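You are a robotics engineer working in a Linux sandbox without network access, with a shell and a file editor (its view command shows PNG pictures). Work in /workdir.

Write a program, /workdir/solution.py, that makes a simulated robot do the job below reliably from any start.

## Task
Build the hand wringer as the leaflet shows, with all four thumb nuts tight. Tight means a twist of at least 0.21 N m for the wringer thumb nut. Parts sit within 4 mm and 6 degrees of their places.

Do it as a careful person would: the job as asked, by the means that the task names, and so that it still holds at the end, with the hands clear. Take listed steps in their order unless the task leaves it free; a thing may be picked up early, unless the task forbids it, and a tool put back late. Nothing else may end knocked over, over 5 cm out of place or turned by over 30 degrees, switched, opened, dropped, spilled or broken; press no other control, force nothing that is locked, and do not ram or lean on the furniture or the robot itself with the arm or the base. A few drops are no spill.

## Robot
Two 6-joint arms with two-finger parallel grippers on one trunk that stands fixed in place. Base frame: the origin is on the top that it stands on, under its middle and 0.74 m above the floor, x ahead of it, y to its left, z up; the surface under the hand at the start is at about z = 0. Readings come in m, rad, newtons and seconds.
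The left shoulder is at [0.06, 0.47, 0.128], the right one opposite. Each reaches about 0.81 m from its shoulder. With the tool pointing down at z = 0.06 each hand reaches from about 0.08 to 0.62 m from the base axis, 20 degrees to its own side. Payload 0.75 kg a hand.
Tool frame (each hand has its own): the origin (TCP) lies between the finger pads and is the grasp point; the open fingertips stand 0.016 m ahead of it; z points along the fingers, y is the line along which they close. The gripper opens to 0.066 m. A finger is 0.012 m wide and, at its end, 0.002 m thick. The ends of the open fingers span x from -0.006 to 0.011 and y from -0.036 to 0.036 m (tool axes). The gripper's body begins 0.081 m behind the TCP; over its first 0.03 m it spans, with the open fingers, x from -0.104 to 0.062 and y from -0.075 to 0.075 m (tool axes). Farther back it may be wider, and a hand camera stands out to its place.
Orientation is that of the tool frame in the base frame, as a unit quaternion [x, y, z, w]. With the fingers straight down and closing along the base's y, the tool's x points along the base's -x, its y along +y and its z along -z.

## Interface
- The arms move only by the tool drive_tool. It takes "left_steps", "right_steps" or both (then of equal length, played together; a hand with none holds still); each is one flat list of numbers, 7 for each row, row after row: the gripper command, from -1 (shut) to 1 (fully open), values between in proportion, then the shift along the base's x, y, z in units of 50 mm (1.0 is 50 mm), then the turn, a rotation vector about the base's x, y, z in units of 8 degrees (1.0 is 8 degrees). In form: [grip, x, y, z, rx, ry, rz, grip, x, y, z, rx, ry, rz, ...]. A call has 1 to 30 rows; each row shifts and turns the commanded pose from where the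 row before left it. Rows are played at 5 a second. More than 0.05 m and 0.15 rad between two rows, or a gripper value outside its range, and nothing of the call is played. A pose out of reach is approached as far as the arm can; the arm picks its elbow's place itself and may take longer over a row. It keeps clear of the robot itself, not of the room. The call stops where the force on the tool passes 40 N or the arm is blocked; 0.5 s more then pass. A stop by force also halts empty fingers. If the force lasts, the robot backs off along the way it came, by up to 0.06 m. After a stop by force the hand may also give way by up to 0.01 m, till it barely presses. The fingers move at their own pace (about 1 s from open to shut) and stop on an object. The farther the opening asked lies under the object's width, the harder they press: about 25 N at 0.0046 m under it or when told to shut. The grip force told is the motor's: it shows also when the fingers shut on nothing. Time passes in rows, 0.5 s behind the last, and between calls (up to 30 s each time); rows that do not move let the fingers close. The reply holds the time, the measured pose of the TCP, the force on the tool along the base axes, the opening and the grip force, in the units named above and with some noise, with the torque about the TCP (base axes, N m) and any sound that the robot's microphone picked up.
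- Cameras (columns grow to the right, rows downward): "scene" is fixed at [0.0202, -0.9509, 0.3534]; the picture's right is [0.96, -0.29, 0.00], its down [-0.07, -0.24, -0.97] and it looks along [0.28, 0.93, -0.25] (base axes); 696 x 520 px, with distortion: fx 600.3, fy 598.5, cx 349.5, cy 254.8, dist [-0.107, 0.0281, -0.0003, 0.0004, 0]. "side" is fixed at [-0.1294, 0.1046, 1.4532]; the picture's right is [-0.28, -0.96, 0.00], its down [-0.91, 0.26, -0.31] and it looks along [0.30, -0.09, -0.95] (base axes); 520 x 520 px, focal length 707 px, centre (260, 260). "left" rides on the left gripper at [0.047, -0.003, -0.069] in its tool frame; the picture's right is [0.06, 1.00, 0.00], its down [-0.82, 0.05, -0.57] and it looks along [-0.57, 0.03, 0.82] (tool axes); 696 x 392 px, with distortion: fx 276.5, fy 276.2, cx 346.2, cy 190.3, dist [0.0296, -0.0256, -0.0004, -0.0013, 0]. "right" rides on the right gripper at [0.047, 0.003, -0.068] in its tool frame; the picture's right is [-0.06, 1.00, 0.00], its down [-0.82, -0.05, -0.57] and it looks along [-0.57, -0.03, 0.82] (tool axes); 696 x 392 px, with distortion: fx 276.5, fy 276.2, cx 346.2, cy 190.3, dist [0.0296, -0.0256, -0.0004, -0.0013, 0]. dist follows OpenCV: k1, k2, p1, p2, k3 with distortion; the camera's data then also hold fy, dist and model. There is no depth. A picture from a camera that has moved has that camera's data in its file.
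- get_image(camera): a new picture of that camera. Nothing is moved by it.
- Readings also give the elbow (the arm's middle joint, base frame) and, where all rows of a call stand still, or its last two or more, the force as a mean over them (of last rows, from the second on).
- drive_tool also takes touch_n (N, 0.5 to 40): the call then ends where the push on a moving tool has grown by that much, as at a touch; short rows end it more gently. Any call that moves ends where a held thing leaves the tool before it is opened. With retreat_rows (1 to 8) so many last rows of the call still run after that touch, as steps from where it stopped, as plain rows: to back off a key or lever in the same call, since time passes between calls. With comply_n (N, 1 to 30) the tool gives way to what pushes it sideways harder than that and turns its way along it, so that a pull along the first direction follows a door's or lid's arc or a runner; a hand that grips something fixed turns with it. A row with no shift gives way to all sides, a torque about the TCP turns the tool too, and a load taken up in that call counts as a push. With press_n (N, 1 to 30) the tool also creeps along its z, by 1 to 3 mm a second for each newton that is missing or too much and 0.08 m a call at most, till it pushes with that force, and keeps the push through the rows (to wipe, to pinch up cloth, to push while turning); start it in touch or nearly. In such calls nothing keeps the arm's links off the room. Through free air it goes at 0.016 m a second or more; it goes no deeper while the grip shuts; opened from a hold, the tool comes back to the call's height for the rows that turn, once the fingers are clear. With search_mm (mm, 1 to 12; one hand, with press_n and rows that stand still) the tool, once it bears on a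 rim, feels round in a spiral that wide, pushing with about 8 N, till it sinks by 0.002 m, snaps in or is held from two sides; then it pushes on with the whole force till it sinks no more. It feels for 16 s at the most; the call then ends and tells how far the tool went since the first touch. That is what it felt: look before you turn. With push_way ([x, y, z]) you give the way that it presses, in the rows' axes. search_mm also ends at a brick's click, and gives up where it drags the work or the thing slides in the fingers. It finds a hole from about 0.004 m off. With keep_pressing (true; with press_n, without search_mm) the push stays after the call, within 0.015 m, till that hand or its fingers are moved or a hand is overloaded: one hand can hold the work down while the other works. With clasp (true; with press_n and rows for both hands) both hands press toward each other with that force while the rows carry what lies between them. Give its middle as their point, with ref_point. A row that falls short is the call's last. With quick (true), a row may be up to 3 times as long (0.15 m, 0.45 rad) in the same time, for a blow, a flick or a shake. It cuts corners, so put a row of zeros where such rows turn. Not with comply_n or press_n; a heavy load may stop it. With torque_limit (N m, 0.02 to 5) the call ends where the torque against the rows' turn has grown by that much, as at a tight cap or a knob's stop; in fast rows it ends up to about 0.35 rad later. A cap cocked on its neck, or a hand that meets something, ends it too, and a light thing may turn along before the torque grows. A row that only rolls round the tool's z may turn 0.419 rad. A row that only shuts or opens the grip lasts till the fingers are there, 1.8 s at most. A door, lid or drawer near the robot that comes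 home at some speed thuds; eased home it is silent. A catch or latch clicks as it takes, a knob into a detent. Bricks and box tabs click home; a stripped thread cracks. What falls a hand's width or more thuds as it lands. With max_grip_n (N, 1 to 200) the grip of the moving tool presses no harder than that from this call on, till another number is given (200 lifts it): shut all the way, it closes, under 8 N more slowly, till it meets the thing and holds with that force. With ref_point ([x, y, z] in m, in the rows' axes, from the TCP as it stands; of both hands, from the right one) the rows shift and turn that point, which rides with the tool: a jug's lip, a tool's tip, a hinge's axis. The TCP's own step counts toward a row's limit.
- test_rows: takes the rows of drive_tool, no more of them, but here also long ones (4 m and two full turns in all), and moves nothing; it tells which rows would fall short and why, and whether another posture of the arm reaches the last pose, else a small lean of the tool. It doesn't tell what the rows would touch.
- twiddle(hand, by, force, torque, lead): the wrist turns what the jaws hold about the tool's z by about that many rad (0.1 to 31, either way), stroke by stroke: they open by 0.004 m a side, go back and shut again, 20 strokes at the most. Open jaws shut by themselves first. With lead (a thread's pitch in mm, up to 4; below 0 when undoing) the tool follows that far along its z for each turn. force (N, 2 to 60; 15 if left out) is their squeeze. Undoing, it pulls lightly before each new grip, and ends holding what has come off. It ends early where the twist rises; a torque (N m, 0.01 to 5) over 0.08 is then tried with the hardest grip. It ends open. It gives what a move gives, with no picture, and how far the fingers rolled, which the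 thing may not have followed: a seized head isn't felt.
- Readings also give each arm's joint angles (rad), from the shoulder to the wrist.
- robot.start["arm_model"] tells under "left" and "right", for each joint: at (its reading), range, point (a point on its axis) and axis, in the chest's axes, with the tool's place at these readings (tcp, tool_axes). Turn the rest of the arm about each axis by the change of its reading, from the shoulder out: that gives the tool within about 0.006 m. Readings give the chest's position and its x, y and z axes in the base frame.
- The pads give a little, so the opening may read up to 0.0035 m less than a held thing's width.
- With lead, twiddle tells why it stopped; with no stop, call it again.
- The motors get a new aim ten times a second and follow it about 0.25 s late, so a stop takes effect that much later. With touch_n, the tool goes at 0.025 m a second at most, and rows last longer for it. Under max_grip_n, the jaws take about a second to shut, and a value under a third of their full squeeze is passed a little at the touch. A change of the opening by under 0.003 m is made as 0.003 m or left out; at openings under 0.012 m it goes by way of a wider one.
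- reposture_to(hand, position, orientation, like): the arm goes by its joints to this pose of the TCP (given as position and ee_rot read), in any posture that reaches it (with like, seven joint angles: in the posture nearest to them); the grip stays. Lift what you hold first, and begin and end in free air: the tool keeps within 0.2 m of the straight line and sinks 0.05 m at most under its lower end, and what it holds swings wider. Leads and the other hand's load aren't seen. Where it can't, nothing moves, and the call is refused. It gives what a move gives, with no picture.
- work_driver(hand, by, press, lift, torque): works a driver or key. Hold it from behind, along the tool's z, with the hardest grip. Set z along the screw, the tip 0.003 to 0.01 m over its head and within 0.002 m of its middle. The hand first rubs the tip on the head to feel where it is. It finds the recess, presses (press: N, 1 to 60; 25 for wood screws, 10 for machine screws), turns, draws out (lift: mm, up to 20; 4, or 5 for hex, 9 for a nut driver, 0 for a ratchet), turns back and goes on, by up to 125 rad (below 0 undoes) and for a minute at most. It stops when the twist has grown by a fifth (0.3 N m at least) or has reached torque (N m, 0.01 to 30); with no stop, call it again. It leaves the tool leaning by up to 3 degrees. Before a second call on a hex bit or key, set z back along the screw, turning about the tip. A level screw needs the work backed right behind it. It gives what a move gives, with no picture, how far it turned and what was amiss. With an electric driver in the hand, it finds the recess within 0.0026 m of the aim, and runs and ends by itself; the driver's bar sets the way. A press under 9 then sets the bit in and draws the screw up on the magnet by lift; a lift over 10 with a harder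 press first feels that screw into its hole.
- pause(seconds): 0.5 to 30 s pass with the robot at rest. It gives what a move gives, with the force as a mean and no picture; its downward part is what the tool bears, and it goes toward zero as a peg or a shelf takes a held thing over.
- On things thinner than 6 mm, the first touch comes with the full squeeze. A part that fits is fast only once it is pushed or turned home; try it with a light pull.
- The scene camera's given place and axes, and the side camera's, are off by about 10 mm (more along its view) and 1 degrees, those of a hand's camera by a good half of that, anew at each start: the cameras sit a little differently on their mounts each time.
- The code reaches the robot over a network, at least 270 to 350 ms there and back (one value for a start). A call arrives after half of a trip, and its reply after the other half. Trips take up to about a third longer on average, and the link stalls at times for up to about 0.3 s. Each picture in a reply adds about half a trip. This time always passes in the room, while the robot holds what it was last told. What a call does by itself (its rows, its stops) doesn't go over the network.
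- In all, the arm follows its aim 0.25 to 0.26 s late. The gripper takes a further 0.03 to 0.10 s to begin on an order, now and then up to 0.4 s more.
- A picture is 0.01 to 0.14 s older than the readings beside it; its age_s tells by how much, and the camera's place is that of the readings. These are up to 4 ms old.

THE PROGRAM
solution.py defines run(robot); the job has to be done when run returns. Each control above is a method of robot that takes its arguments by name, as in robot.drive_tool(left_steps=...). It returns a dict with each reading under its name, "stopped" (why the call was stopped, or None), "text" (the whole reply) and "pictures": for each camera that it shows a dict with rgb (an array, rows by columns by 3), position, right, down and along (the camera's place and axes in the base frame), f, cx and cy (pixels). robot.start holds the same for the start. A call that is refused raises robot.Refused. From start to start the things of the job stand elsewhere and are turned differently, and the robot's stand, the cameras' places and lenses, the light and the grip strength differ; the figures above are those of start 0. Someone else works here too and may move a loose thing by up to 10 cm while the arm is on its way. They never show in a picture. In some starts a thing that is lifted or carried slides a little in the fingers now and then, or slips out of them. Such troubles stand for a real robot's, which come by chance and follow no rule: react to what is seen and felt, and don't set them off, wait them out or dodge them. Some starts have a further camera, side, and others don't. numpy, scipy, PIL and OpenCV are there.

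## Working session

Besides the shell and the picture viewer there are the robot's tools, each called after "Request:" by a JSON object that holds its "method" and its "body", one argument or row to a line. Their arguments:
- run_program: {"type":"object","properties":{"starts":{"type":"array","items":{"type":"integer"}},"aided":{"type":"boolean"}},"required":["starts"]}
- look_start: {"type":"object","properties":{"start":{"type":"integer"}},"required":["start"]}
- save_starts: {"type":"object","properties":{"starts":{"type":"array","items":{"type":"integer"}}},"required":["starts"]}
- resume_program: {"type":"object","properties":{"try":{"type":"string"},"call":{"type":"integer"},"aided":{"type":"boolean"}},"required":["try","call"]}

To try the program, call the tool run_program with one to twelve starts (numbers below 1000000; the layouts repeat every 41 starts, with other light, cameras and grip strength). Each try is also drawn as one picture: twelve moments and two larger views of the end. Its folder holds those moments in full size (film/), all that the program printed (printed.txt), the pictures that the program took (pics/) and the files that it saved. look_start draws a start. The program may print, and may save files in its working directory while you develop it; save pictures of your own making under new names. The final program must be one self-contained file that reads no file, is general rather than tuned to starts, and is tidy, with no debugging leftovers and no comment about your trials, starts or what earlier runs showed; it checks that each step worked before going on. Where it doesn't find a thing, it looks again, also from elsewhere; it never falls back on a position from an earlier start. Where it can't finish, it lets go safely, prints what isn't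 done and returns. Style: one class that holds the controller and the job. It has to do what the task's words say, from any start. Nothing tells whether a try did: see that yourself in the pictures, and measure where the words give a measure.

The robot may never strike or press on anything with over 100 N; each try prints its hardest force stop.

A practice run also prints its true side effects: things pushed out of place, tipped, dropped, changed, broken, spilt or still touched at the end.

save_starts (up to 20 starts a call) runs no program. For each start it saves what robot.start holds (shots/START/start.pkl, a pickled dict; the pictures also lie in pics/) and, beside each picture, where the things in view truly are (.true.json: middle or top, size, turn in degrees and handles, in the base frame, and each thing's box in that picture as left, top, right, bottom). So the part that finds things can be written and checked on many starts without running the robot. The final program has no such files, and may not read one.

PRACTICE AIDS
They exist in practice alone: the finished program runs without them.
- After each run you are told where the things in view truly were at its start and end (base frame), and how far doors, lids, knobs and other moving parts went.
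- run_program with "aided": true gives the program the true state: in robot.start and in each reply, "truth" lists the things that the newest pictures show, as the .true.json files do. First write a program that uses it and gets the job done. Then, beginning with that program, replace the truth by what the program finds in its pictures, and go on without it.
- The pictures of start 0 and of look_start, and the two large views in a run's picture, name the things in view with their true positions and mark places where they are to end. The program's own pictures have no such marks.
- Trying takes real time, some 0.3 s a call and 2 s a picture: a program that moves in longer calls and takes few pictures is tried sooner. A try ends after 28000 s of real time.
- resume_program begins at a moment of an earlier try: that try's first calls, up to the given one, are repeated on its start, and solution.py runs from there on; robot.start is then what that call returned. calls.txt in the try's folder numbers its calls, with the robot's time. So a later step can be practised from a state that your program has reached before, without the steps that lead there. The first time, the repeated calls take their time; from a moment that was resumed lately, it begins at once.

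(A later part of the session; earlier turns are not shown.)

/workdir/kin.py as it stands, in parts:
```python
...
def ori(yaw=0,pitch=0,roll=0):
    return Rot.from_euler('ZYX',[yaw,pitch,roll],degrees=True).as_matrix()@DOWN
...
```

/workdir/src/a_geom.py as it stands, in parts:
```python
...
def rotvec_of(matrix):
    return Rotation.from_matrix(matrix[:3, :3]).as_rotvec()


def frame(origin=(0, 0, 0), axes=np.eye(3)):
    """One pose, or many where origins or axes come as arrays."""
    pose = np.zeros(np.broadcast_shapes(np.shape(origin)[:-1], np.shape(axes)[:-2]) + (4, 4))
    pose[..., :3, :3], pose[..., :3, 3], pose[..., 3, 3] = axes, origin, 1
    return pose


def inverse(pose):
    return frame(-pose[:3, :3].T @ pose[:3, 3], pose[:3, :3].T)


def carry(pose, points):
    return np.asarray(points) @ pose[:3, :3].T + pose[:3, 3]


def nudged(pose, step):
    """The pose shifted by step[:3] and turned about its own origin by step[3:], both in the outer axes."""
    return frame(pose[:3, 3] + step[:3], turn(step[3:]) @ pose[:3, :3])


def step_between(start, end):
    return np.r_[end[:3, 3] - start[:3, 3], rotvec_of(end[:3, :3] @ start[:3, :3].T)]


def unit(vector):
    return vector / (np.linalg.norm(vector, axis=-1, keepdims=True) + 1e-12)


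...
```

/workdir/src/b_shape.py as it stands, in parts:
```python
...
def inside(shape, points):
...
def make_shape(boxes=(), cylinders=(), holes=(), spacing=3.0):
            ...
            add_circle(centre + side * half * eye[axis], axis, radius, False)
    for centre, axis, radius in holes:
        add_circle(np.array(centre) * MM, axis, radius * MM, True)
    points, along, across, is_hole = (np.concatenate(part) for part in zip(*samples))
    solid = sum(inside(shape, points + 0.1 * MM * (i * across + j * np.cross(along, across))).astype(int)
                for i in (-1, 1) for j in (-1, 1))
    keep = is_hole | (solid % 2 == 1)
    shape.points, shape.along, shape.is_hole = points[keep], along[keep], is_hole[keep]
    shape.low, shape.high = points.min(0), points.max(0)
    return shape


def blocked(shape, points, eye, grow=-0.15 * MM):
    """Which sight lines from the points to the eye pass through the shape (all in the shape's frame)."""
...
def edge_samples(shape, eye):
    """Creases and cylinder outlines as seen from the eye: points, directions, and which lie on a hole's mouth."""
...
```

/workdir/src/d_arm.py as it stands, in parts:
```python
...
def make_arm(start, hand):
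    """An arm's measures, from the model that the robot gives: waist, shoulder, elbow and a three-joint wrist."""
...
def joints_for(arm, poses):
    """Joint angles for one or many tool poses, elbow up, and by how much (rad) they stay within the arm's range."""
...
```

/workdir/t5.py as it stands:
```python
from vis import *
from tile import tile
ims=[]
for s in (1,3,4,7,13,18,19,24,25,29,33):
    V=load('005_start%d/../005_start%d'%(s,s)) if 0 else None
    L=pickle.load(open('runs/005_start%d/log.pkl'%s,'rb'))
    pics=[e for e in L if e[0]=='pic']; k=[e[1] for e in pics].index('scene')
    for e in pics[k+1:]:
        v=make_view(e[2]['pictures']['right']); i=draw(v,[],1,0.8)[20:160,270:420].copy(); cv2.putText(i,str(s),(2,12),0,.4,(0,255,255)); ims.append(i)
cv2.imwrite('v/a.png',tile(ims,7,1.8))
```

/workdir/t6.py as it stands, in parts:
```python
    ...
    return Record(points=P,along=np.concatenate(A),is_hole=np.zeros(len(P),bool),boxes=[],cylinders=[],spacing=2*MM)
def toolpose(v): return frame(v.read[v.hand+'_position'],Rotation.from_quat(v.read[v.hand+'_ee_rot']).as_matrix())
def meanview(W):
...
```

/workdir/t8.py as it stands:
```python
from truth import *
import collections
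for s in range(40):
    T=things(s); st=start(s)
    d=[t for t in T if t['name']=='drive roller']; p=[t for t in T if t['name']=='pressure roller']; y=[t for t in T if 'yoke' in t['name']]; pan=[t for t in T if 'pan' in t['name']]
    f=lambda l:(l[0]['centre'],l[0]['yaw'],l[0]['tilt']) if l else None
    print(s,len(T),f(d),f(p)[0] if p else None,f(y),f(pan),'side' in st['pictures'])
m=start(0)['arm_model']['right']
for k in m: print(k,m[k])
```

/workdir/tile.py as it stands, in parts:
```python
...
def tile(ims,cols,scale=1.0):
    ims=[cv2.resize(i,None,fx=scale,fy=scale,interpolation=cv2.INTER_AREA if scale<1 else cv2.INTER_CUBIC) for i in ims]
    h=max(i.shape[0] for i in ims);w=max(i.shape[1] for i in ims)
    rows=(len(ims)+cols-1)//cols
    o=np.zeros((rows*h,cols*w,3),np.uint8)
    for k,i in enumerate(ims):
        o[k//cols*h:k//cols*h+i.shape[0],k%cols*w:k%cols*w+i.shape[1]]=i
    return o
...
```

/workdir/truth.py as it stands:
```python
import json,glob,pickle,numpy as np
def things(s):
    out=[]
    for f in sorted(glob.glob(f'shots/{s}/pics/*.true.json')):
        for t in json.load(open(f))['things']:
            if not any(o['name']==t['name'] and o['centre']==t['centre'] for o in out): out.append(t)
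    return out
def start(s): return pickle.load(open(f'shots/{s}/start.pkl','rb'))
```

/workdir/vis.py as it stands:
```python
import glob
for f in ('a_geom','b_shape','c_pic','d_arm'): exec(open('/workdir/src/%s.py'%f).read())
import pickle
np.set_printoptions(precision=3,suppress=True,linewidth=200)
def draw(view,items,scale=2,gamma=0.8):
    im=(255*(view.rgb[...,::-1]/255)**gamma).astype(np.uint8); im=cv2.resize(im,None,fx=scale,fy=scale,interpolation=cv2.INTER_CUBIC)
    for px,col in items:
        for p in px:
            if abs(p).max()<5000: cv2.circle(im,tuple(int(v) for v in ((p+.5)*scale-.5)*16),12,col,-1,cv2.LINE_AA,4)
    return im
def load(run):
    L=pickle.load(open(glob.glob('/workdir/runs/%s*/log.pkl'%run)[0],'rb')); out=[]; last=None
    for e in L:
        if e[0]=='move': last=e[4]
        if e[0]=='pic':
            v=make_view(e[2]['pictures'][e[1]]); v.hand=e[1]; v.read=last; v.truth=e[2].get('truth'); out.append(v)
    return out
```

Request:
{"method": "run_program", "body": {
  "starts": [1,2]
}}

```text
start 1: the program ran to its end; ended at 99 s after 43 calls; force stops 0; side effects: none; picture: runs/008_start1/film.png
truly, at the start (base frame, m): drip pan middle [0.179, -0.005, 0.017], turned -38.0 degrees; drive roller middle [0.327, 0.277, 0.05], turned -90.0 degrees; pressure roller middle [0.247, 0.29, 0.05], turned -90.0 degrees; tall bearing block middle [0.532, -0.335, 0.027], turned 132.0 degrees; short bearing block middle [0.267, -0.209, 0.019], turned 60.0 degrees; tall bearing block middle [0.445, -0.339, 0.029], turned 29.0 degrees; short bearing block middle [0.339, -0.435, 0.018], turned 38.0 degrees; wringer yoke middle [0.493, 0.354, 0.019], turned 37.0 degrees; rubber buffer middle [0.402, -0.407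, 0.019], turned -81.0 degrees; rubber buffer middle [0.3, -0.305, 0.019], turned 15.0 degrees; rubber buffer middle [0.454, -0.15, 0.019], turned -3.0 degrees; rubber buffer middle [0.431, -0.196, 0.019], turned -29.0 degrees; wringer thumb nut middle [0.2, -0.318, 0.017], turned 158.0 degrees; wringer thumb nut middle [0.213, -0.149, 0.017], turned -121.0 degrees; wringer thumb nut middle [0.367, -0.178, 0.017], turned -177.0 degrees; wringer thumb nut middle [0.466, -0.44, 0.009], turned 113.0 degrees
truly, at the end (base frame, m): drip pan middle [0.179, -0.005, 0.017], turned -38.0 degrees; drive roller middle [0.327, 0.277, 0.05], turned -90.0 degrees; pressure roller middle [0.247, 0.29, 0.05], turned -90.0 degrees; tall bearing block middle [0.532, -0.335, 0.027], turned 132.0 degrees; short bearing block middle [0.267, -0.209, 0.019], turned 60.0 degrees; tall bearing block middle [0.445, -0.339, 0.029], turned 29.0 degrees; short bearing block middle [0.339, -0.435, 0.018], turned 38.0 degrees; wringer yoke middle [0.493, 0.354, 0.019], turned 37.0 degrees; rubber buffer middle [0.402, -0.407, 0.019], turned -81.0 degrees; rubber buffer middle [0.3, -0.305, 0.019], turned 15.0 degrees; rubber buffer middle [0.454, -0.15, 0.019], turned -3.0 degrees; rubber buffer middle [0.431, -0.196, 0.019], turned -29.0 degrees; wringer thumb nut middle [0.2, -0.318, 0.017], turned 158.0 degrees; wringer thumb nut middle [0.213, -0.149, 0.017], turned -121.0 degrees; wringer thumb nut middle [0.367, -0.178, 0.017], turned -177.0 degrees; wringer thumb nut middle [0.466, -0.44, 0.009], turned 113.0 degrees

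start 2: the program ran to its end; ended at 96 s after 43 calls; force stops 0; side effects: none; picture: runs/008_start2/film.png
truly, at the start (base frame, m): drip pan middle [0.218, 0.026, 0.018], turned 61.0 degrees; drive roller middle [0.327, 0.327, 0.05], turned -90.0 degrees; pressure roller middle [0.247, 0.34, 0.05], turned -90.0 degrees; tall bearing block middle [0.527, -0.24, 0.028], turned 82.0 degrees; short bearing block middle [0.336, -0.387, 0.018], turned -171.0 degrees; tall bearing block middle [0.436, -0.109, 0.029], turned -98.0 degrees; short bearing block middle [0.39, -0.291, 0.019], turned -178.0 degrees; wringer yoke middle [0.445, 0.401, 0.019], turned 84.0 degrees; rubber buffer middle [0.358, -0.117, 0.019], turned 6.0 degrees; rubber buffer middle [0.448, -0.362, 0.019], turned -147.0 degrees; rubber buffer middle [0.376, -0.173, 0.019], turned -175.0 degrees; rubber buffer middle [0.195, -0.345, 0.019], turned 135.0 degrees; wringer thumb nut middle [0.192, -0.183, 0.017], turned -107.0 degrees; wringer thumb nut middle [0.266, -0.357, 0.017], turned 120.0 degrees; wringer thumb nut middle [0.284, -0.11, 0.017], turned -104.0 degrees; wringer thumb nut middle [0.435, -0.263, 0.017], turned 148.0 degrees
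truly, at the end (base frame, m): drip pan middle [0.218, 0.026, 0.018], turned 61.0 degrees; drive roller middle [0.327, 0.327, 0.05], turned -90.0 degrees; pressure roller middle [0.247, 0.34, 0.05], turned -90.0 degrees; tall bearing block middle [0.527, -0.24, 0.028], turned 82.0 degrees; short bearing block middle [0.336, -0.387, 0.018], turned -171.0 degrees; tall bearing block middle [0.436, -0.109, 0.029], turned -98.0 degrees; short bearing block middle [0.39, -0.291, 0.019], turned -178.0 degrees; wringer yoke middle [0.445, 0.401, 0.019], turned 84.0 degrees; rubber buffer middle [0.358, -0.117, 0.019], turned 6.0 degrees; rubber buffer middle [0.448, -0.362, 0.019], turned -147.0 degrees; rubber buffer middle [0.376, -0.173, 0.019], turned -175.0 degrees; rubber buffer middle [0.195, -0.345, 0.019], turned 135.0 degrees; wringer thumb nut middle [0.192, -0.183, 0.017], turned -107.0 degrees; wringer thumb nut middle [0.266, -0.357, 0.017], turned 120.0 degrees; wringer thumb nut middle [0.284, -0.11, 0.017], turned -104.0 degrees; wringer thumb nut middle [0.435, -0.263, 0.017], turned 148.0 degrees
```

```bash
cd /workdir && python - <<'E'
from vis import *
np.set_printoptions(precision=1)
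for s in (1,2):
  for off,n,E in pickle.load(open('runs/008_start%d/log.pkl'%s,'rb')):
    print(s,off,n,*[(np.mean(E[h],0)[:3],np.std(E[h],0,ddof=1)) for h in E])
E
```

```text
1 (0, 0, 0.02) 2 (array([ 2.5, -0.6, -5.4]), array([0.7, 0.6, 2.1, 2.8, 2.8, 0.8])) (array([-0.2, -0.1, -7.5]), array([0.9, 1.3, 3.2, 4.1, 4.4, 0. ]))
1 (0, 0, 0.02) 5 (array([ 2.8, -0.5, -7.1]), array([1.1, 0.9, 1.9, 1.8, 3.5, 0.8])) (array([-0.2,  0.9, -8.5]), array([0.8, 1. , 2.9, 4. , 4.7, 0. ]))
1 (0, 0, 0.008) 4 (array([ 2.6, -0.3, -3.7]), array([0.8, 1.1, 1.8, 2.4, 3. , 0. ])) (array([-0.7,  0.8, -6.6]), array([0.8, 0.9, 3. , 4.3, 4.7, 0. ]))
1 (-0.005, 0.005, 0.015) 1 (array([ 2.8, -1.1, -9.5]), array([0.7, 0.8, 0.4, 1.1, 0. , 0. ])) (array([  0.7,   0.4, -11.1]), array([0.9, 1.1, 0.8, 0. , 0. , 1. ]))
1 (-0.005, 0.005, 0.015) 3 (array([ 2.7, -0.9, -8.7]), array([0.9, 1.1, 0.6, 1.1, 1. , 0. ])) (array([  0.1,   0.5, -10.8]), array([1.1, 1. , 0.3, 0. , 0. , 0. ]))
1 (-0.005, 0.005, 0.015) 8 (array([  2.8,  -1.7, -10.2]), array([0.7, 1.1, 0.5, 0.8, 1.1, 0. ])) (array([  0.5,   0.8, -11.7]), array([1. , 0.8, 0.7, 0. , 0. , 0. ]))
2 (0, 0, 0.02) 2 (array([ 0.1, -0.7, -6. ]), array([0.9, 0.7, 3.4, 4. , 4.5, 0.8])) (array([ 1.3,  1.2, -8. ]), array([1. , 1. , 2.4, 3.3, 2.9, 0. ]))
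2 (0, 0, 0.02) 5 (array([ 0.3, -0.8, -7. ]), array([1. , 0.8, 2.3, 2.5, 3. , 1. ])) (array([ 1.5,  1.7, -8.9]), array([0.8, 0.8, 2. , 3.5, 4. , 0. ]))
2 (0, 0, 0.008) 4 (array([ 0. , -1. , -4.7]), array([1. , 1.2, 2.5, 2.8, 4.1, 1.1])) (array([ 1.1,  1.7, -7.6]), array([0.7, 1.1, 2.6, 3.4, 4.1, 1.1]))
2 (-0.005, 0.005, 0.015) 1 (array([ -0.1,  -2. , -10.8]), array([0.8, 0.8, 0.6, 0. , 0. , 0. ])) (array([  1.8,   1.6, -11.1]), array([1.3, 1. , 0.2, 0. , 0.8, 1.1]))
2 (-0.005, 0.005, 0.015) 3 (array([  0.1,  -1.2, -10.5]), array([1.1, 0.8, 0.4, 0. , 0. , 0. ])) (array([  1.3,   1.5, -11.3]), array([0.7, 1.2, 0.3, 0. , 0.8, 0. ]))
2 (-0.005, 0.005, 0.015) 8 (array([  0.8,  -2.2, -11.5]), array([0.8, 0.9, 0.4, 0. , 0. , 0. ])) (array([  2. ,   1.7, -12. ]), array([1.1, 0.7, 0.3, 0. , 0.8, 0. ]))
```

```bash
cd /workdir && python - <<'E'
from vis import *
from kin import ori
from truth import start
np.set_printoptions(precision=1)
rng=np.random.default_rng(1); A=make_arm(start(2),'right'); P=frame((.41,-.15,.22),ori()); q0=joints_for(A,P)[0]
for off,n,E in pickle.load(open('runs/008_start2/log.pkl','rb')):
    print(off,n)
    for e in E['right']:
        d=np.r_[rng.uniform(-.002,.002,3),0,0,0]
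        if n in(2,1,3): print(d[:3]*1e3,e,'cmd q',(joints_for(A,nudged(P,d))[0]-q0)*1e3,'q',(joints_for(A,nudged(P,d+e*1e-3))[0]-q0)*1e3)
E
```

```text
(0, 0, 0.02) 2
[ 0.   1.8 -1.4] [ 2.3 -0.  -5.2 -6.   6.  -2. ] cmd q [ 2.7  4.7 -2.7  0.  -2.   2.7] q [-0.3 16.6 -4.3 -0.4 -3.8  1.6]
[ 1.8 -0.8 -0.3] [ 0.1  2.3 -6.6 -8.   8.  -2. ] cmd q [-3.7  3.5 -4.5  0.   1.  -3.7] q [-0.2 16.7 -3.5 -0.5 -1.9  1.8]
[ 1.3 -0.4  0.2] [ 0.4  1.7 -6.1 -8.   8.  -2. ] cmd q [-2.4  3.4 -6.1  0.   2.7 -2.4] q [-0.2 16.  -5.8 -0.5  1.1  1.7]
[-1.9  1.   0.2] [  2.7  -0.   -9.9 -12.   12.   -2. ] cmd q [ 4.3 -3.1  4.4  0.  -1.3  4.3] q [ 0.7 15.   8.6 -0.7 -6.7  2.6]
[-0.7  1.2 -0.8] [ 1.9  0.5 -7.  -8.   8.  -2. ] cmd q [ 2.8  0.7  1.5  0.  -2.2  2.8] q [ 1.1 14.5  3.1 -0.5 -6.3  3.1]
[-0.2 -1.5 -0.4] [  0.4   2.4 -11.2 -14.   14.   -2. ] cmd q [-2.  -5.2  9.7  0.  -4.4 -2. ] q [  1.5  14.3  16.2  -0.8 -10.7   3.4]
[-1.2 -1.   1. ] [  1.4   1.8 -10.3 -14.   12.   -2. ] cmd q [ 0.2 -6.1  6.4  0.  -0.3  0.2] q [ 1.9 13.9  9.1 -2.2 -4.7  3.6]
(0, 0, 0.02) 5
(0, 0, 0.008) 4
(-0.005, 0.005, 0.015) 1
[ 0.9  1.3 -0.9] [  2.1   1.7 -10.7 -16.   14.    0. ] cmd q [ 0.8  6.4 -7.3  0.   0.9  0.8] q [  1.4  31.1 -10.8  -2.4   0.9   1.1]
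[-1.1  0.6  1.2] [  1.8   0.3 -11.1 -16.   14.    0. ] cmd q [ 2.5 -1.3 -2.1  0.   3.3  2.5] q [ 1.4 18.   4.6 -2.4 -1.4  1.1]
[ 1.9 -1.4 -0.1] [ -0.2   3.1 -10.8 -16.   14.    0. ] cmd q [-4.8  1.9 -2.8  0.   0.9 -4.8] q [ 1.2 23.2 -0.4 -2.4 -1.6  0.9]
[ 1.6 -0.3  0.4] [  0.5   2.5 -11.2 -16.   14.    0. ] cmd q [-2.7  4.5 -8.4  0.   3.9 -2.7] q [ 1.4 26.1 -5.4 -2.4  0.5  1.1]
[-1.9  0.7  1.7] [  3.4   0.7 -11.2 -16.   14.   -2. ] cmd q [ 3.8 -3.1 -0.7  0.   3.8  3.8] q [ 1.  22.4 -3.8 -2.3  2.6  2.7]
[1.3 1.5 0.6] [  2.5   2.2 -11.  -16.   12.   -2. ] cmd q [  0.5   9.4 -17.3   0.    7.8   0.5] q [  1.9  35.3 -21.7  -3.7   6.1   3.4]
[-1.   1.1 -1.2] [  2.7   0.7 -11.3 -16.   14.   -2. ] cmd q [ 3.1 -0.8  5.2  0.  -4.4  3.1] q [ 1.3 22.6  5.8 -2.3 -7.3  3.1]
(-0.005, 0.005, 0.015) 3
[ 1.3 -1.7  1.3] [  0.4   3.4 -11.7 -16.   14.    0. ] cmd q [-4.6 -0.  -4.3  0.   4.4 -4.6] q [ 1.2 23.5 -2.5 -2.4  0.2  0.9]
[-1.3 -0.5 -0.7] [  1.9   0.8 -11.1 -16.   14.    0. ] cmd q [ 1.1 -6.3 12.6  0.  -6.2  1.1] q [ 0.6 14.9 15.9 -2.4 -9.7  0.3]
[ 0.8 -1.3 -0.4] [  0.3   2.4 -11.4 -16.   14.    0. ] cmd q [-3.1 -1.6  4.   0.  -2.4 -3.1] q [ 1.1 18.9  9.5 -2.4 -7.3  0.8]
[-2.  -1.  -0.3] [  2.    0.6 -11.1 -16.   14.    0. ] cmd q [ 1.3 -9.5 16.2  0.  -6.7  1.3] q [  0.4  11.1  20.8  -2.4 -10.7   0.1]
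[-1.6  0.5 -0.5] [  2.1  -0.  -11.5 -16.   14.    0. ] cmd q [ 3.1 -3.9  7.8  0.  -3.9  3.1] q [  1.1  15.1  16.3  -2.4 -10.3   0.8]
[ 0.9  0.6 -0.3] [  1.2   1.3 -11.3 -16.   14.    0. ] cmd q [-0.3  4.7 -6.5  0.   1.9 -0.3] q [ 0.9 24.7 -0.6 -2.4 -3.   0.6]
[1.5 0.5 1.2] [  1.2   1.9 -10.9 -16.   12.    0. ] cmd q [ -1.3   7.3 -15.9   0.    8.6  -1.3] q [  1.4  28.  -12.2  -3.7   3.9   0.9]
(-0.005, 0.005, 0.015) 8
```

```bash
cd /workdir
mkdir -p old && mv t1.py t2.py t3.py t4.py t5.py t6.py t7.py t8.py t10.py dimfit.py dev.py mounts.pkl old/ && rm basefit.pkl basefit2.pkl
python - <<'E'
s=open('/workdir/src/b_shape.py').read()
s+='''def distance_to(shape, points):
    """The distance of points from the shape's surface; negative inside."""
    def combined(gaps):
        return np.linalg.norm(np.maximum(gaps, 0), axis=-1) + np.minimum(gaps.max(-1), 0)

    found = [combined(np.maximum(low - points, points - high)) for low, high in shape.boxes]
    for centre, axis, radius, half in shape.cylinders:
        offset = points - centre
        found.append(combined(np.stack([np.hypot(offset[..., axis - 2], offset[..., axis - 1]) - radius,
                                        abs(offset[..., axis]) - half], -1)))
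    return np.min(found, axis=0)


def hull_points(shape):
    """For each box and cylinder of a shape, points that span it."""
    angle = np.arange(16)[:, None] * np.pi / 8
    hulls = [np.array([corners[pick, range(3)] for pick in np.ndindex(2, 2, 2)]) for corners in shape.boxes]
    for centre, axis, radius, half in shape.cylinders:
        ring = centre + radius * (np.cos(angle) * np.eye(3)[axis - 2] + np.sin(angle) * np.eye(3)[axis - 1])
        hulls.append(np.r_[ring - half * np.eye(3)[axis], ring + half * np.eye(3)[axis]])
    return hulls


'''
s=s.replace("    shape.low, shape.high = points.min(0), points.max(0)\n","    shape.low, shape.high, shape.hulls = points.min(0), points.max(0), hull_points(shape)\n")
open('/workdir/src/b_shape.py','w').write(s)
E
cat > src/c_pic.py <<'E'
# ---------------------------------------------------------------- pictures

def make_view(picture):
    """A picture without lens distortion, with the camera's stated pose (x right, y down, z ahead)."""
    focal = np.array([picture['f'], picture.get('fy', picture['f'])])
    centre = np.array([picture['cx'], picture['cy']], float)
    matrix = np.array([[focal[0], 0, centre[0]], [0, focal[1], centre[1]], [0, 0, 1]])
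    rgb = np.asarray(picture['rgb'], np.float32)
    size = rgb.shape[1::-1]
    maps = cv2.initUndistortRectifyMap(matrix, np.array(picture.get('dist', [0.0] * 5), float), None, matrix, size,
                                       cv2.CV_32FC1)
    rgb = np.clip(cv2.remap(rgb, *maps, cv2.INTER_CUBIC, borderMode=cv2.BORDER_REPLICATE), 0, 255)
    framed = (maps[0] > 1) & (maps[0] < size[0] - 2) & (maps[1] > 1) & (maps[1] < size[1] - 2)
    u, _, v = np.linalg.svd(np.c_[picture['right'], picture['down'], picture['along']])
    return Record(rgb=cv2.GaussianBlur(rgb, (0, 0), 0.6), focal=focal, centre=centre, framed=framed, usable=framed,
                  pose=frame(picture['position'], u @ v))


def project(view, points):
    seen = carry(inverse(view.pose), points)
    return seen[..., :2] / np.maximum(seen[..., 2:], 1e-3) * view.focal + view.centre


def sight(view, pixels):
    """The directions that the pixels look along."""
    flat = (np.asarray(pixels, float) - view.centre) / view.focal
    return np.concatenate([flat, np.ones(flat.shape[:-1] + (1,))], -1) @ view.pose[:3, :3].T


def point_at_height(view, pixels, height):
    ray = sight(view, pixels)
    return view.pose[:3, 3] + ray * (height - view.pose[2, 3]) / np.minimum(ray[..., 2:], -1e-3)


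def sample(image, pixels):
    flat = np.asarray(pixels, np.float32).reshape(-1, 2)
    padded = np.zeros((-(-len(flat) // 256) * 256 or 256, 2), np.float32)
    padded[:len(flat)] = flat
    values = cv2.remap(image, padded.reshape(-1, 256, 2), None, cv2.INTER_LINEAR, borderMode=cv2.BORDER_REPLICATE)
    return values.reshape(len(padded), -1)[:len(flat)].reshape(np.shape(pixels)[:-1] + image.shape[2:])


def is_usable(view, pixels):
    column, row = np.round(pixels).astype(int).T
    height, width = view.usable.shape
    within = (column >= 0) & (column < width) & (row >= 0) & (row < height)
    return within & view.usable[np.clip(row, 0, height - 1), np.clip(column, 0, width - 1)]


def silhouette(view, shape, pose, corner=(0, 0), size=None):
    """Which pixels the shape covers, in a window of the picture."""
    mask = np.zeros(view.usable.shape if size is None else size[::-1], np.uint8)
    for hull in shape.hulls:
        pixels = np.clip(project(view, carry(pose, hull)) - corner, -4000, 4000)
        cv2.fillConvexPoly(mask, cv2.convexHull(np.round(pixels * 8).astype(np.int32)), 1, cv2.LINE_8, 3)
    return mask


def visible_edges(view, shape, pose, covers=()):
    """The edge samples of a shape that show in a view, where other things (with shape and pose) may cover them."""
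    eye = carry(inverse(pose), view.pose[:3, 3])
    points, along, is_hole = edge_samples(shape, eye)
    facing = ~blocked(shape, points, eye)
    placed = carry(pose, points)
    ahead = (placed - view.pose[:3, 3]) @ view.pose[:3, 2] > 0.02
    index = np.flatnonzero(facing & ahead & is_usable(view, project(view, placed)))
    for cover in covers:
        back = inverse(cover.pose)
        index = index[~blocked(cover.shape, carry(back, placed[index]), carry(back, view.pose[:3, 3]), 0.7 * MM)]
    pixels = project(view, placed[index])
    run = project(view, carry(pose, points[index] + along[index] * 0.1 * MM)) - pixels
    extent = np.linalg.norm(run, axis=1) * shape.spacing / (0.1 * MM)
    return Record(index=index, points=points[index], pixels=pixels, normals=unit(run)[:, ::-1] * (1, -1),
                  weights=np.clip(extent / 4, 0.05, 1), is_hole=is_hole[index], share=len(index) / max(1, facing.sum()))


def contrast(change, level):
    """How marked a change of colour is at a given colour; a change of tint counts more than one of shade."""
    level = level + 12
    power = (level ** 2).sum(-1)
    shade = (change * level).sum(-1) / power
    return np.sqrt(shade ** 2 + 2.5 ** 2 * ((change - shade[..., None] * level) ** 2).sum(-1) / power), np.sqrt(power)


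def find_edges(view, edges, reach):
    """For each edge sample the three likeliest edges in the picture: their offsets along the normal and strengths."""
    offsets = np.arange(-reach - 1, reach + 1.01, 0.5)
    line = edges.pixels[:, None] + offsets[None, :, None] * edges.normals[:, None]
    aside = edges.normals[:, None, ::-1] * (1.2, -1.2)
    colours = sum(sample(view.rgb, line + k * aside) for k in (-1, 0, 1)) / 3
    strength, level = contrast(colours[:, 2:] - colours[:, :-2], colours[:, 1:-1])
    sharpness = strength * level
    before, here, after, offsets = sharpness[:, :-2], sharpness[:, 1:-1], sharpness[:, 2:], offsets[2:-2]
    peaks = np.where((here > before) & (here >= after), strength[:, 1:-1], 0)
    exact = offsets + 0.25 * (before - after) / np.minimum(before - 2 * here + after, -1e-9)
    best = np.argsort(-peaks * np.exp(-0.5 * (offsets / reach) ** 2), axis=1)[:, :3]
    strength = np.take_along_axis(peaks, best, 1)
    edges.offsets = np.where(strength > 0, np.take_along_axis(exact, best, 1), 99)
    edges.strengths = strength ** 2 / (strength ** 2 + 0.05 ** 2)
    return edges


def edge_misfit(view, edges, pose, spread):
    """How far each sample at this pose lies from its likeliest edge, how much that counts, and its slopes by the pose."""
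    placed = carry(pose, edges.points)
    seen = carry(inverse(view.pose), placed)
    moved = ((project(view, placed) - edges.pixels) * edges.normals).sum(1)
    gaps = edges.offsets - moved[:, None]
    likely = edges.strengths / (1 + (gaps / spread) ** 2) ** 2
    pick = np.arange(len(gaps)), likely.argmax(1)
    scaled = edges.normals * view.focal / seen[:, 2:]
    slope = np.c_[scaled, -(scaled * seen[:, :2]).sum(1) / seen[:, 2]] @ view.pose[:3, :3].T
    return gaps[pick], likely[pick] * edges.weights, np.c_[slope, np.cross(placed - pose[:3, 3], slope)]


def firmness(shift_mm, turn_degrees, axes=np.eye(3)):
    """How firmly a pose is believed, from its likely errors along and about the given axes."""
    spread = np.r_[np.broadcast_to(shift_mm, 3) * MM, np.radians(np.broadcast_to(turn_degrees, 3))]
    basis = np.kron(np.eye(2), axes)
    return basis @ np.diag(spread ** -2.0) @ basis.T


def fit_pose(view, shape, pose, belief, covers=(), reach=6, believed=None):
    """Moves a shape till its edges lie on those of the picture, starting within reach pixels of them."""
    believed = pose if believed is None else believed
    stages = [(r, max(0.7, r / 2.5 - 0.2)) for r in (16, 11, 8, 5, 3.5, 2.5, 2) if r <= max(reach, 2.5)]
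    for width, spread in stages:
        edges = visible_edges(view, shape, pose, covers)
        if len(edges.index) < 8:
            return Record(pose=pose, firmness=np.zeros((6, 6)), support=0.0, evidence=0.0, share=0.0)
        find_edges(view, edges, width)
        for _ in range(3):
            gaps, weights, slopes = edge_misfit(view, edges, pose, spread)
            weighted = slopes.T * weights * 0.5 / spread ** 2
            pose = nudged(pose, np.linalg.solve(weighted @ slopes + belief,
                                                weighted @ gaps + belief @ step_between(pose, believed)))
    matched = edge_misfit(view, edges, pose, 1.5)[1].sum()
    return Record(pose=pose, firmness=weighted @ slopes, support=matched / edges.weights.sum(),
                  evidence=matched - 0.3 * edges.weights.sum(), share=edges.share)


E
cat > src/e_fingers.py <<'E'
# ---------------------------------------------------------------- the fingers in the hand's own camera

FINGER_OUTLINE = np.array([(11.2, 18.0, -20), (4.7, 0, 16), (-5.7, 0, 16), (-18.6, 3.5, -20)]) * MM


def finger_outlines(width):
    return [(FINGER_OUTLINE + Y * width / 2) * (1, side, 1) for side in (-1, 1)]


def mask_fingers(view, tool, width):
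    mask = np.zeros(view.framed.shape, np.uint8)
    for outline in finger_outlines(width):
        outer, near, far, inner = project(view, carry(tool, outline))
        outer, inner = near + 900 * unit(outer - near), far + 900 * unit(inner - far)
        cv2.fillPoly(mask, [np.round([outer, near, far, inner, outer + inner - far]).astype(np.int32)], 1)
    view.usable = view.framed & (cv2.dilate(mask, np.ones((7, 7))) == 0)


def find_camera_mount(views, stated, width):
    """Where the camera truly sits on the tool, from the fingers' outline in the mean of several pictures."""
    view = Record(**{**vars(views[0]), 'pose': stated, 'usable': views[0].framed,
                     'rgb': sum(each.rgb for each in views) / len(views)})
    points, along = [], []
    for side, outline in zip((-1, 1), finger_outlines(width)):
        for start, end, count in zip(outline, outline[1:], (16, 8, 16)):
            points.append(start + (end - start) * np.linspace(0.1, 0.9, count)[:, None])
            along.append(np.tile(unit(end - start) * side, (count, 1)))
    fingers = Record(points=np.concatenate(points), along=np.concatenate(along), is_hole=np.zeros(80, bool),
                     boxes=[], cylinders=[], spacing=2 * MM)
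    edges = visible_edges(view, fingers, frame())
    shade = np.log(cv2.GaussianBlur(view.rgb.sum(2), (0, 0), 1.5) + 20)
    best = (-1, None)
    for depth in range(-30, 31, 2):
        shifts = np.array([(a, b, depth) for a in range(-16, 17) for b in range(-18, 19)]) * MM @ stated[:3, :3].T
        pixels = project(view, edges.points + shifts[:, None])
        steps = sample(shade, pixels + 3 * edges.normals) - sample(shade, pixels - 3 * edges.normals)
        scores = abs(np.clip(steps, -1, 1).mean(1))
        best = max(best, (scores.max(), tuple(shifts[scores.argmax()])))
    fit = fit_pose(view, fingers, frame(best[1]), firmness(10, 0.3), believed=frame())
    return inverse(fit.pose) @ stated


E
cat > vis.py <<'E'
import glob
for f in sorted(glob.glob('/workdir/src/[a-y]_*.py')): exec(compile(open(f).read(),f,'exec'))
import pickle,json
from tile import tile
np.set_printoptions(precision=3,suppress=True,linewidth=200)
def draw(view,items,scale=2,gamma=0.8,dim=False):
    im=(255*(view.rgb[...,::-1]/255)**gamma).astype(np.uint8)
    if dim: im[~view.usable]//=2; im[~view.usable,0]+=60
    im=cv2.resize(im,None,fx=scale,fy=scale,interpolation=cv2.INTER_CUBIC)
    for px,col in items:
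        for p in px:
            if abs(p).max()<5000: cv2.circle(im,tuple(int(v) for v in ((p+.5)*scale-.5)*16),12,col,-1,cv2.LINE_AA,4)
    return im
def around(v,shape,pose,scale=3,size=160,covers=(),text='',extra=(),dim=False):
    c=project(v,pose[:3,3]); im=draw(v,[(visible_edges(v,shape,pose,covers).pixels,(0,255,0)),*extra],scale,dim=dim)
    x,y=(np.clip(c-size/2,0,np.array(v.usable.shape[::-1])-size)*scale).astype(int); im=im[y:y+int(size*scale),x:x+int(size*scale)].copy()
    cv2.putText(im,text,(3,14),0,.45,(255,255,0),1); return im
def loadlog(run):
    L=pickle.load(open(glob.glob('/workdir/runs/%s/log.pkl'%run)[0],'rb')); out=[]; last=None
    for e in L:
        if e[0]=='move': last=e[4]
        if e[0]=='pic':
            v=make_view(e[2]['pictures'][e[1]]); v.hand=e[1]; v.read=e[3] if len(e)>3 and e[3] else last; out.append(v)
    return L[0][1],out
def toolpose(r,h): return frame(r[h+'_position'],Rotation.from_quat(r[h+'_ee_rot']).as_matrix())
S5=(1,2,3,4,7,13,18,19,24,25,29,33)
E
cat > u1.py <<'E'
from vis import *
import time
ims=[]
for s in S5[:6]:
    st,V=loadlog('005_start%d'%s)
    for h in('left','right'):
        W=[v for v in V if v.hand==h]
        M=[inverse(toolpose(v.read,h))@v.pose for v in W]
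        t=time.time(); m=find_camera_mount(W[:5],M[2],.066); t=time.time()-t
        m2=find_camera_mount(W[5:],M[2],.066)
        print(s,h,M[2][:3,3]*1e3,np.std([x[:3,3] for x in M],0)*1e3,np.degrees(rotvec_of(M[2])),'|',(m[:3,3]-M[2][:3,3])*1e3,np.degrees(step_between(M[2],m)[3:]),(m2[:3,3]-m[:3,3])*1e3,round(t,2))
        v=W[5]; T=v.pose@inverse(m); mask_fingers(v,T,.066); ims.append(draw(v,[],.6,dim=True))
cv2.imwrite('v/a.png',tile(ims,4))
E
python u1.py
```

```text
1 left [ 45.818  -2.712 -68.918] [0.347 0.487 0.187] [-28.061 -26.469  83.715] | [-3.723  3.862  1.42 ] [-0.179 -0.051 -0.153] [0.004 0.006 0.019] 0.37
1 right [ 46.567   2.476 -68.745] [0.241 0.148 0.197] [-26.896 -28.553  90.224] | [ 4.558  3.456 -8.159] [ 0.212  0.011 -0.185] [0.004 0.013 0.013] 0.38
2 left [ 48.036  -3.437 -68.828] [0.623 0.19  0.231] [-28.088 -26.573  83.607] | [-3.496  2.503 -2.118] [-0.189 -0.14   0.024] [ 0.001 -0.058  0.009] 0.34
2 right [ 47.52    3.069 -68.523] [0.3   0.177 0.228] [-26.878 -28.645  90.192] | [-7.85   3.146 -0.885] [ 0.051 -0.159 -0.036] [-0.012  0.003  0.017] 0.4
3 left [ 45.405  -2.866 -68.975] [0.488 0.372 0.255] [-28.122 -26.449  83.615] | [-8.681  1.321  0.827] [-0.083 -0.192  0.171] [ 0.017 -0.014  0.032] 0.47
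3 right [ 46.689   1.893 -69.037] [0.371 0.21  0.152] [-26.795 -28.564  90.11 ] | [-5.792  0.968 10.854] [-0.153  0.142 -0.112] [0.001 0.021 0.003] 0.32
4 left [ 47.38   -1.49  -69.122] [0.351 0.628 0.236] [-28.045 -26.466  83.596] | [ 0.226  0.183 -5.399] [ 0.003  0.018 -0.204] [-0.004 -0.028  0.015] 0.34
4 right [ 44.254   2.988 -65.761] [0.229 0.422 0.161] [-26.839 -28.49   90.159] | [  3.558  -1.26  -16.144] [ 0.232 -0.214 -0.133] [0.029 0.026 0.071] 0.29
7 left [ 48.118  -3.697 -69.147] [0.532 0.301 0.189] [-28.165 -26.319  83.609] | [ 1.013  2.594 -9.728] [-0.413  0.077  0.727] [-0.001 -0.005  0.01 ] 0.33
7 right [ 47.113   3.362 -68.725] [0.344 0.202 0.153] [-26.942 -28.548  90.208] | [-2.748 -0.275  1.88 ] [0.013 0.022 0.175] [-0.007  0.002  0.033] 0.43
13 left [ 48.072  -2.342 -69.129] [0.235 0.527 0.212] [-28.085 -26.326  83.668] | [-8.622 -1.978  6.381] [-0.379  0.031  0.085] [0.034 0.035 0.019] 0.47
13 right [ 46.638   3.272 -68.749] [0.182 0.26  0.228] [-26.936 -28.462  90.343] | [-8.395  0.639  3.34 ] [ 0.126 -0.024  0.004] [0.003 0.049 0.013] 0.46
```

View /workdir/v/a.png

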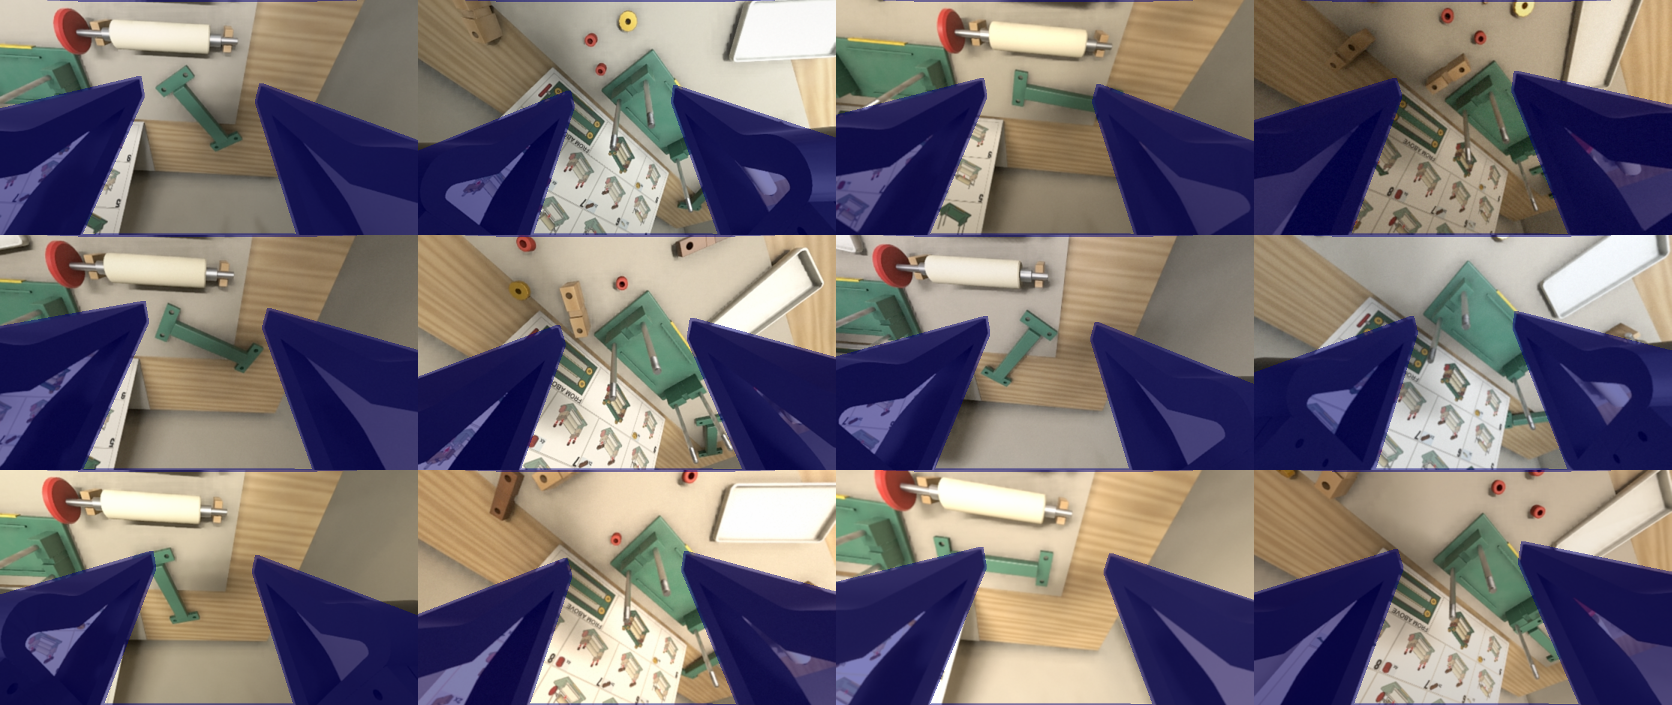

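```bash
cd /workdir && cat > u1.py <<'E'
from vis import *
for s in S5[:6]:
    L=pickle.load(open('runs/005_start%d/log.pkl'%s,'rb')); st=L[0][1]
    for h in('left','right'):
        M=[inverse(toolpose(e[3],h))@make_view(e[2]['pictures'][h]).pose for e in L if e[0]=='pic' and e[1]==h]
        M0=inverse(toolpose(st,h))@make_view(st['pictures'][h]).pose
        D=np.array([step_between(M0,m) for m in M])*1e3
        print(s,h,np.median(D,0),D.std(0))
print(D); print({k:v for k,v in st['pictures']['right'].items() if k!='rgb'})
E
python u1.py
```

```text
1 left [-0.076  0.238 -0.228  0.879  1.819  1.598] [0.347 0.487 0.187 0.94  0.797 0.675]
1 right [-0.09   0.349  0.167 -0.945 -0.329 -0.094] [0.241 0.148 0.197 0.63  0.546 0.727]
2 left [-0.222  0.19  -0.188  0.18  -0.364  0.167] [0.623 0.19  0.231 0.79  0.646 0.741]
2 right [ 0.112  0.047  0.257  0.908 -1.148  0.667] [0.3   0.177 0.228 1.188 0.979 0.576]
3 left [-0.402  0.237 -0.113  0.769 -0.072  2.491] [0.488 0.372 0.255 0.883 1.103 0.858]
3 right [0.157 0.193 0.211 0.265 0.167 1.569] [0.371 0.21  0.152 0.726 0.732 0.697]
4 left [ 0.216  0.157 -0.107  1.223  0.978 -0.93 ] [0.351 0.628 0.236 0.829 0.727 0.439]
4 right [ 0.361 -0.24  -0.036 -0.921 -0.516 -0.274] [0.229 0.422 0.161 0.614 0.6   0.95 ]
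7 left [-0.126 -0.089  0.138 -0.146 -0.58   0.048] [0.532 0.301 0.189 0.812 0.822 0.739]
7 right [-0.234 -0.069  0.077  0.478 -0.465 -0.403] [0.344 0.202 0.153 0.747 0.898 0.623]
13 left [ 0.103  0.071  0.079 -0.4   -0.058  0.825] [0.235 0.527 0.212 0.916 1.005 0.624]
13 right [ 0.083  0.128 -0.164  0.496  0.671  0.359] [0.182 0.26  0.228 0.726 0.639 1.079]
[[ 0.078  0.185 -0.285  0.725  1.325 -0.157]
 [ 0.212  0.038 -0.508 -0.861  0.529 -0.878]
 [-0.043  0.148 -0.156 -1.425  0.664  1.687]
 [-0.109  0.01  -0.461 -0.444  0.421 -0.762]
 [-0.01   0.221 -0.45   0.6    0.183  1.407]
 [-0.345  0.214  0.034  0.358  1.964 -2.805]
 [-0.187 -0.696 -0.16   1.034  0.248  0.768]
 [-0.108  0.366 -0.151  0.626  1.004  0.436]
 [ 0.344  0.083 -0.577  1.241  0.677  0.335]
 [ 0.152  0.108 -0.008 -0.117  1.186 -0.007]
 [ 0.183  0.246 -0.175  0.392  1.094  0.382]
 [ 0.139 -0.14  -0.169  0.606  1.644  0.063]
 [ 0.088  0.234  0.201  0.92  -0.656  0.931]
 [ 0.252 -0.255  0.101  0.092  0.592  0.829]]
{'position': array([ 0.322, -0.45 ,  0.343]), 'right': array([ 0.06 ,  0.998, -0.004]), 'down': array([ 0.828, -0.047,  0.559]), 'along': array([ 0.558, -0.037, -0.829]), 'f': 276.5, 'cx': 346.2, 'cy': 190.3, 'fy': 276.2, 'dist': array([ 0.03 , -0.026, -0.   , -0.001,  0.   ]), 'model': 'radial', 'age_s': 0.041}
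```

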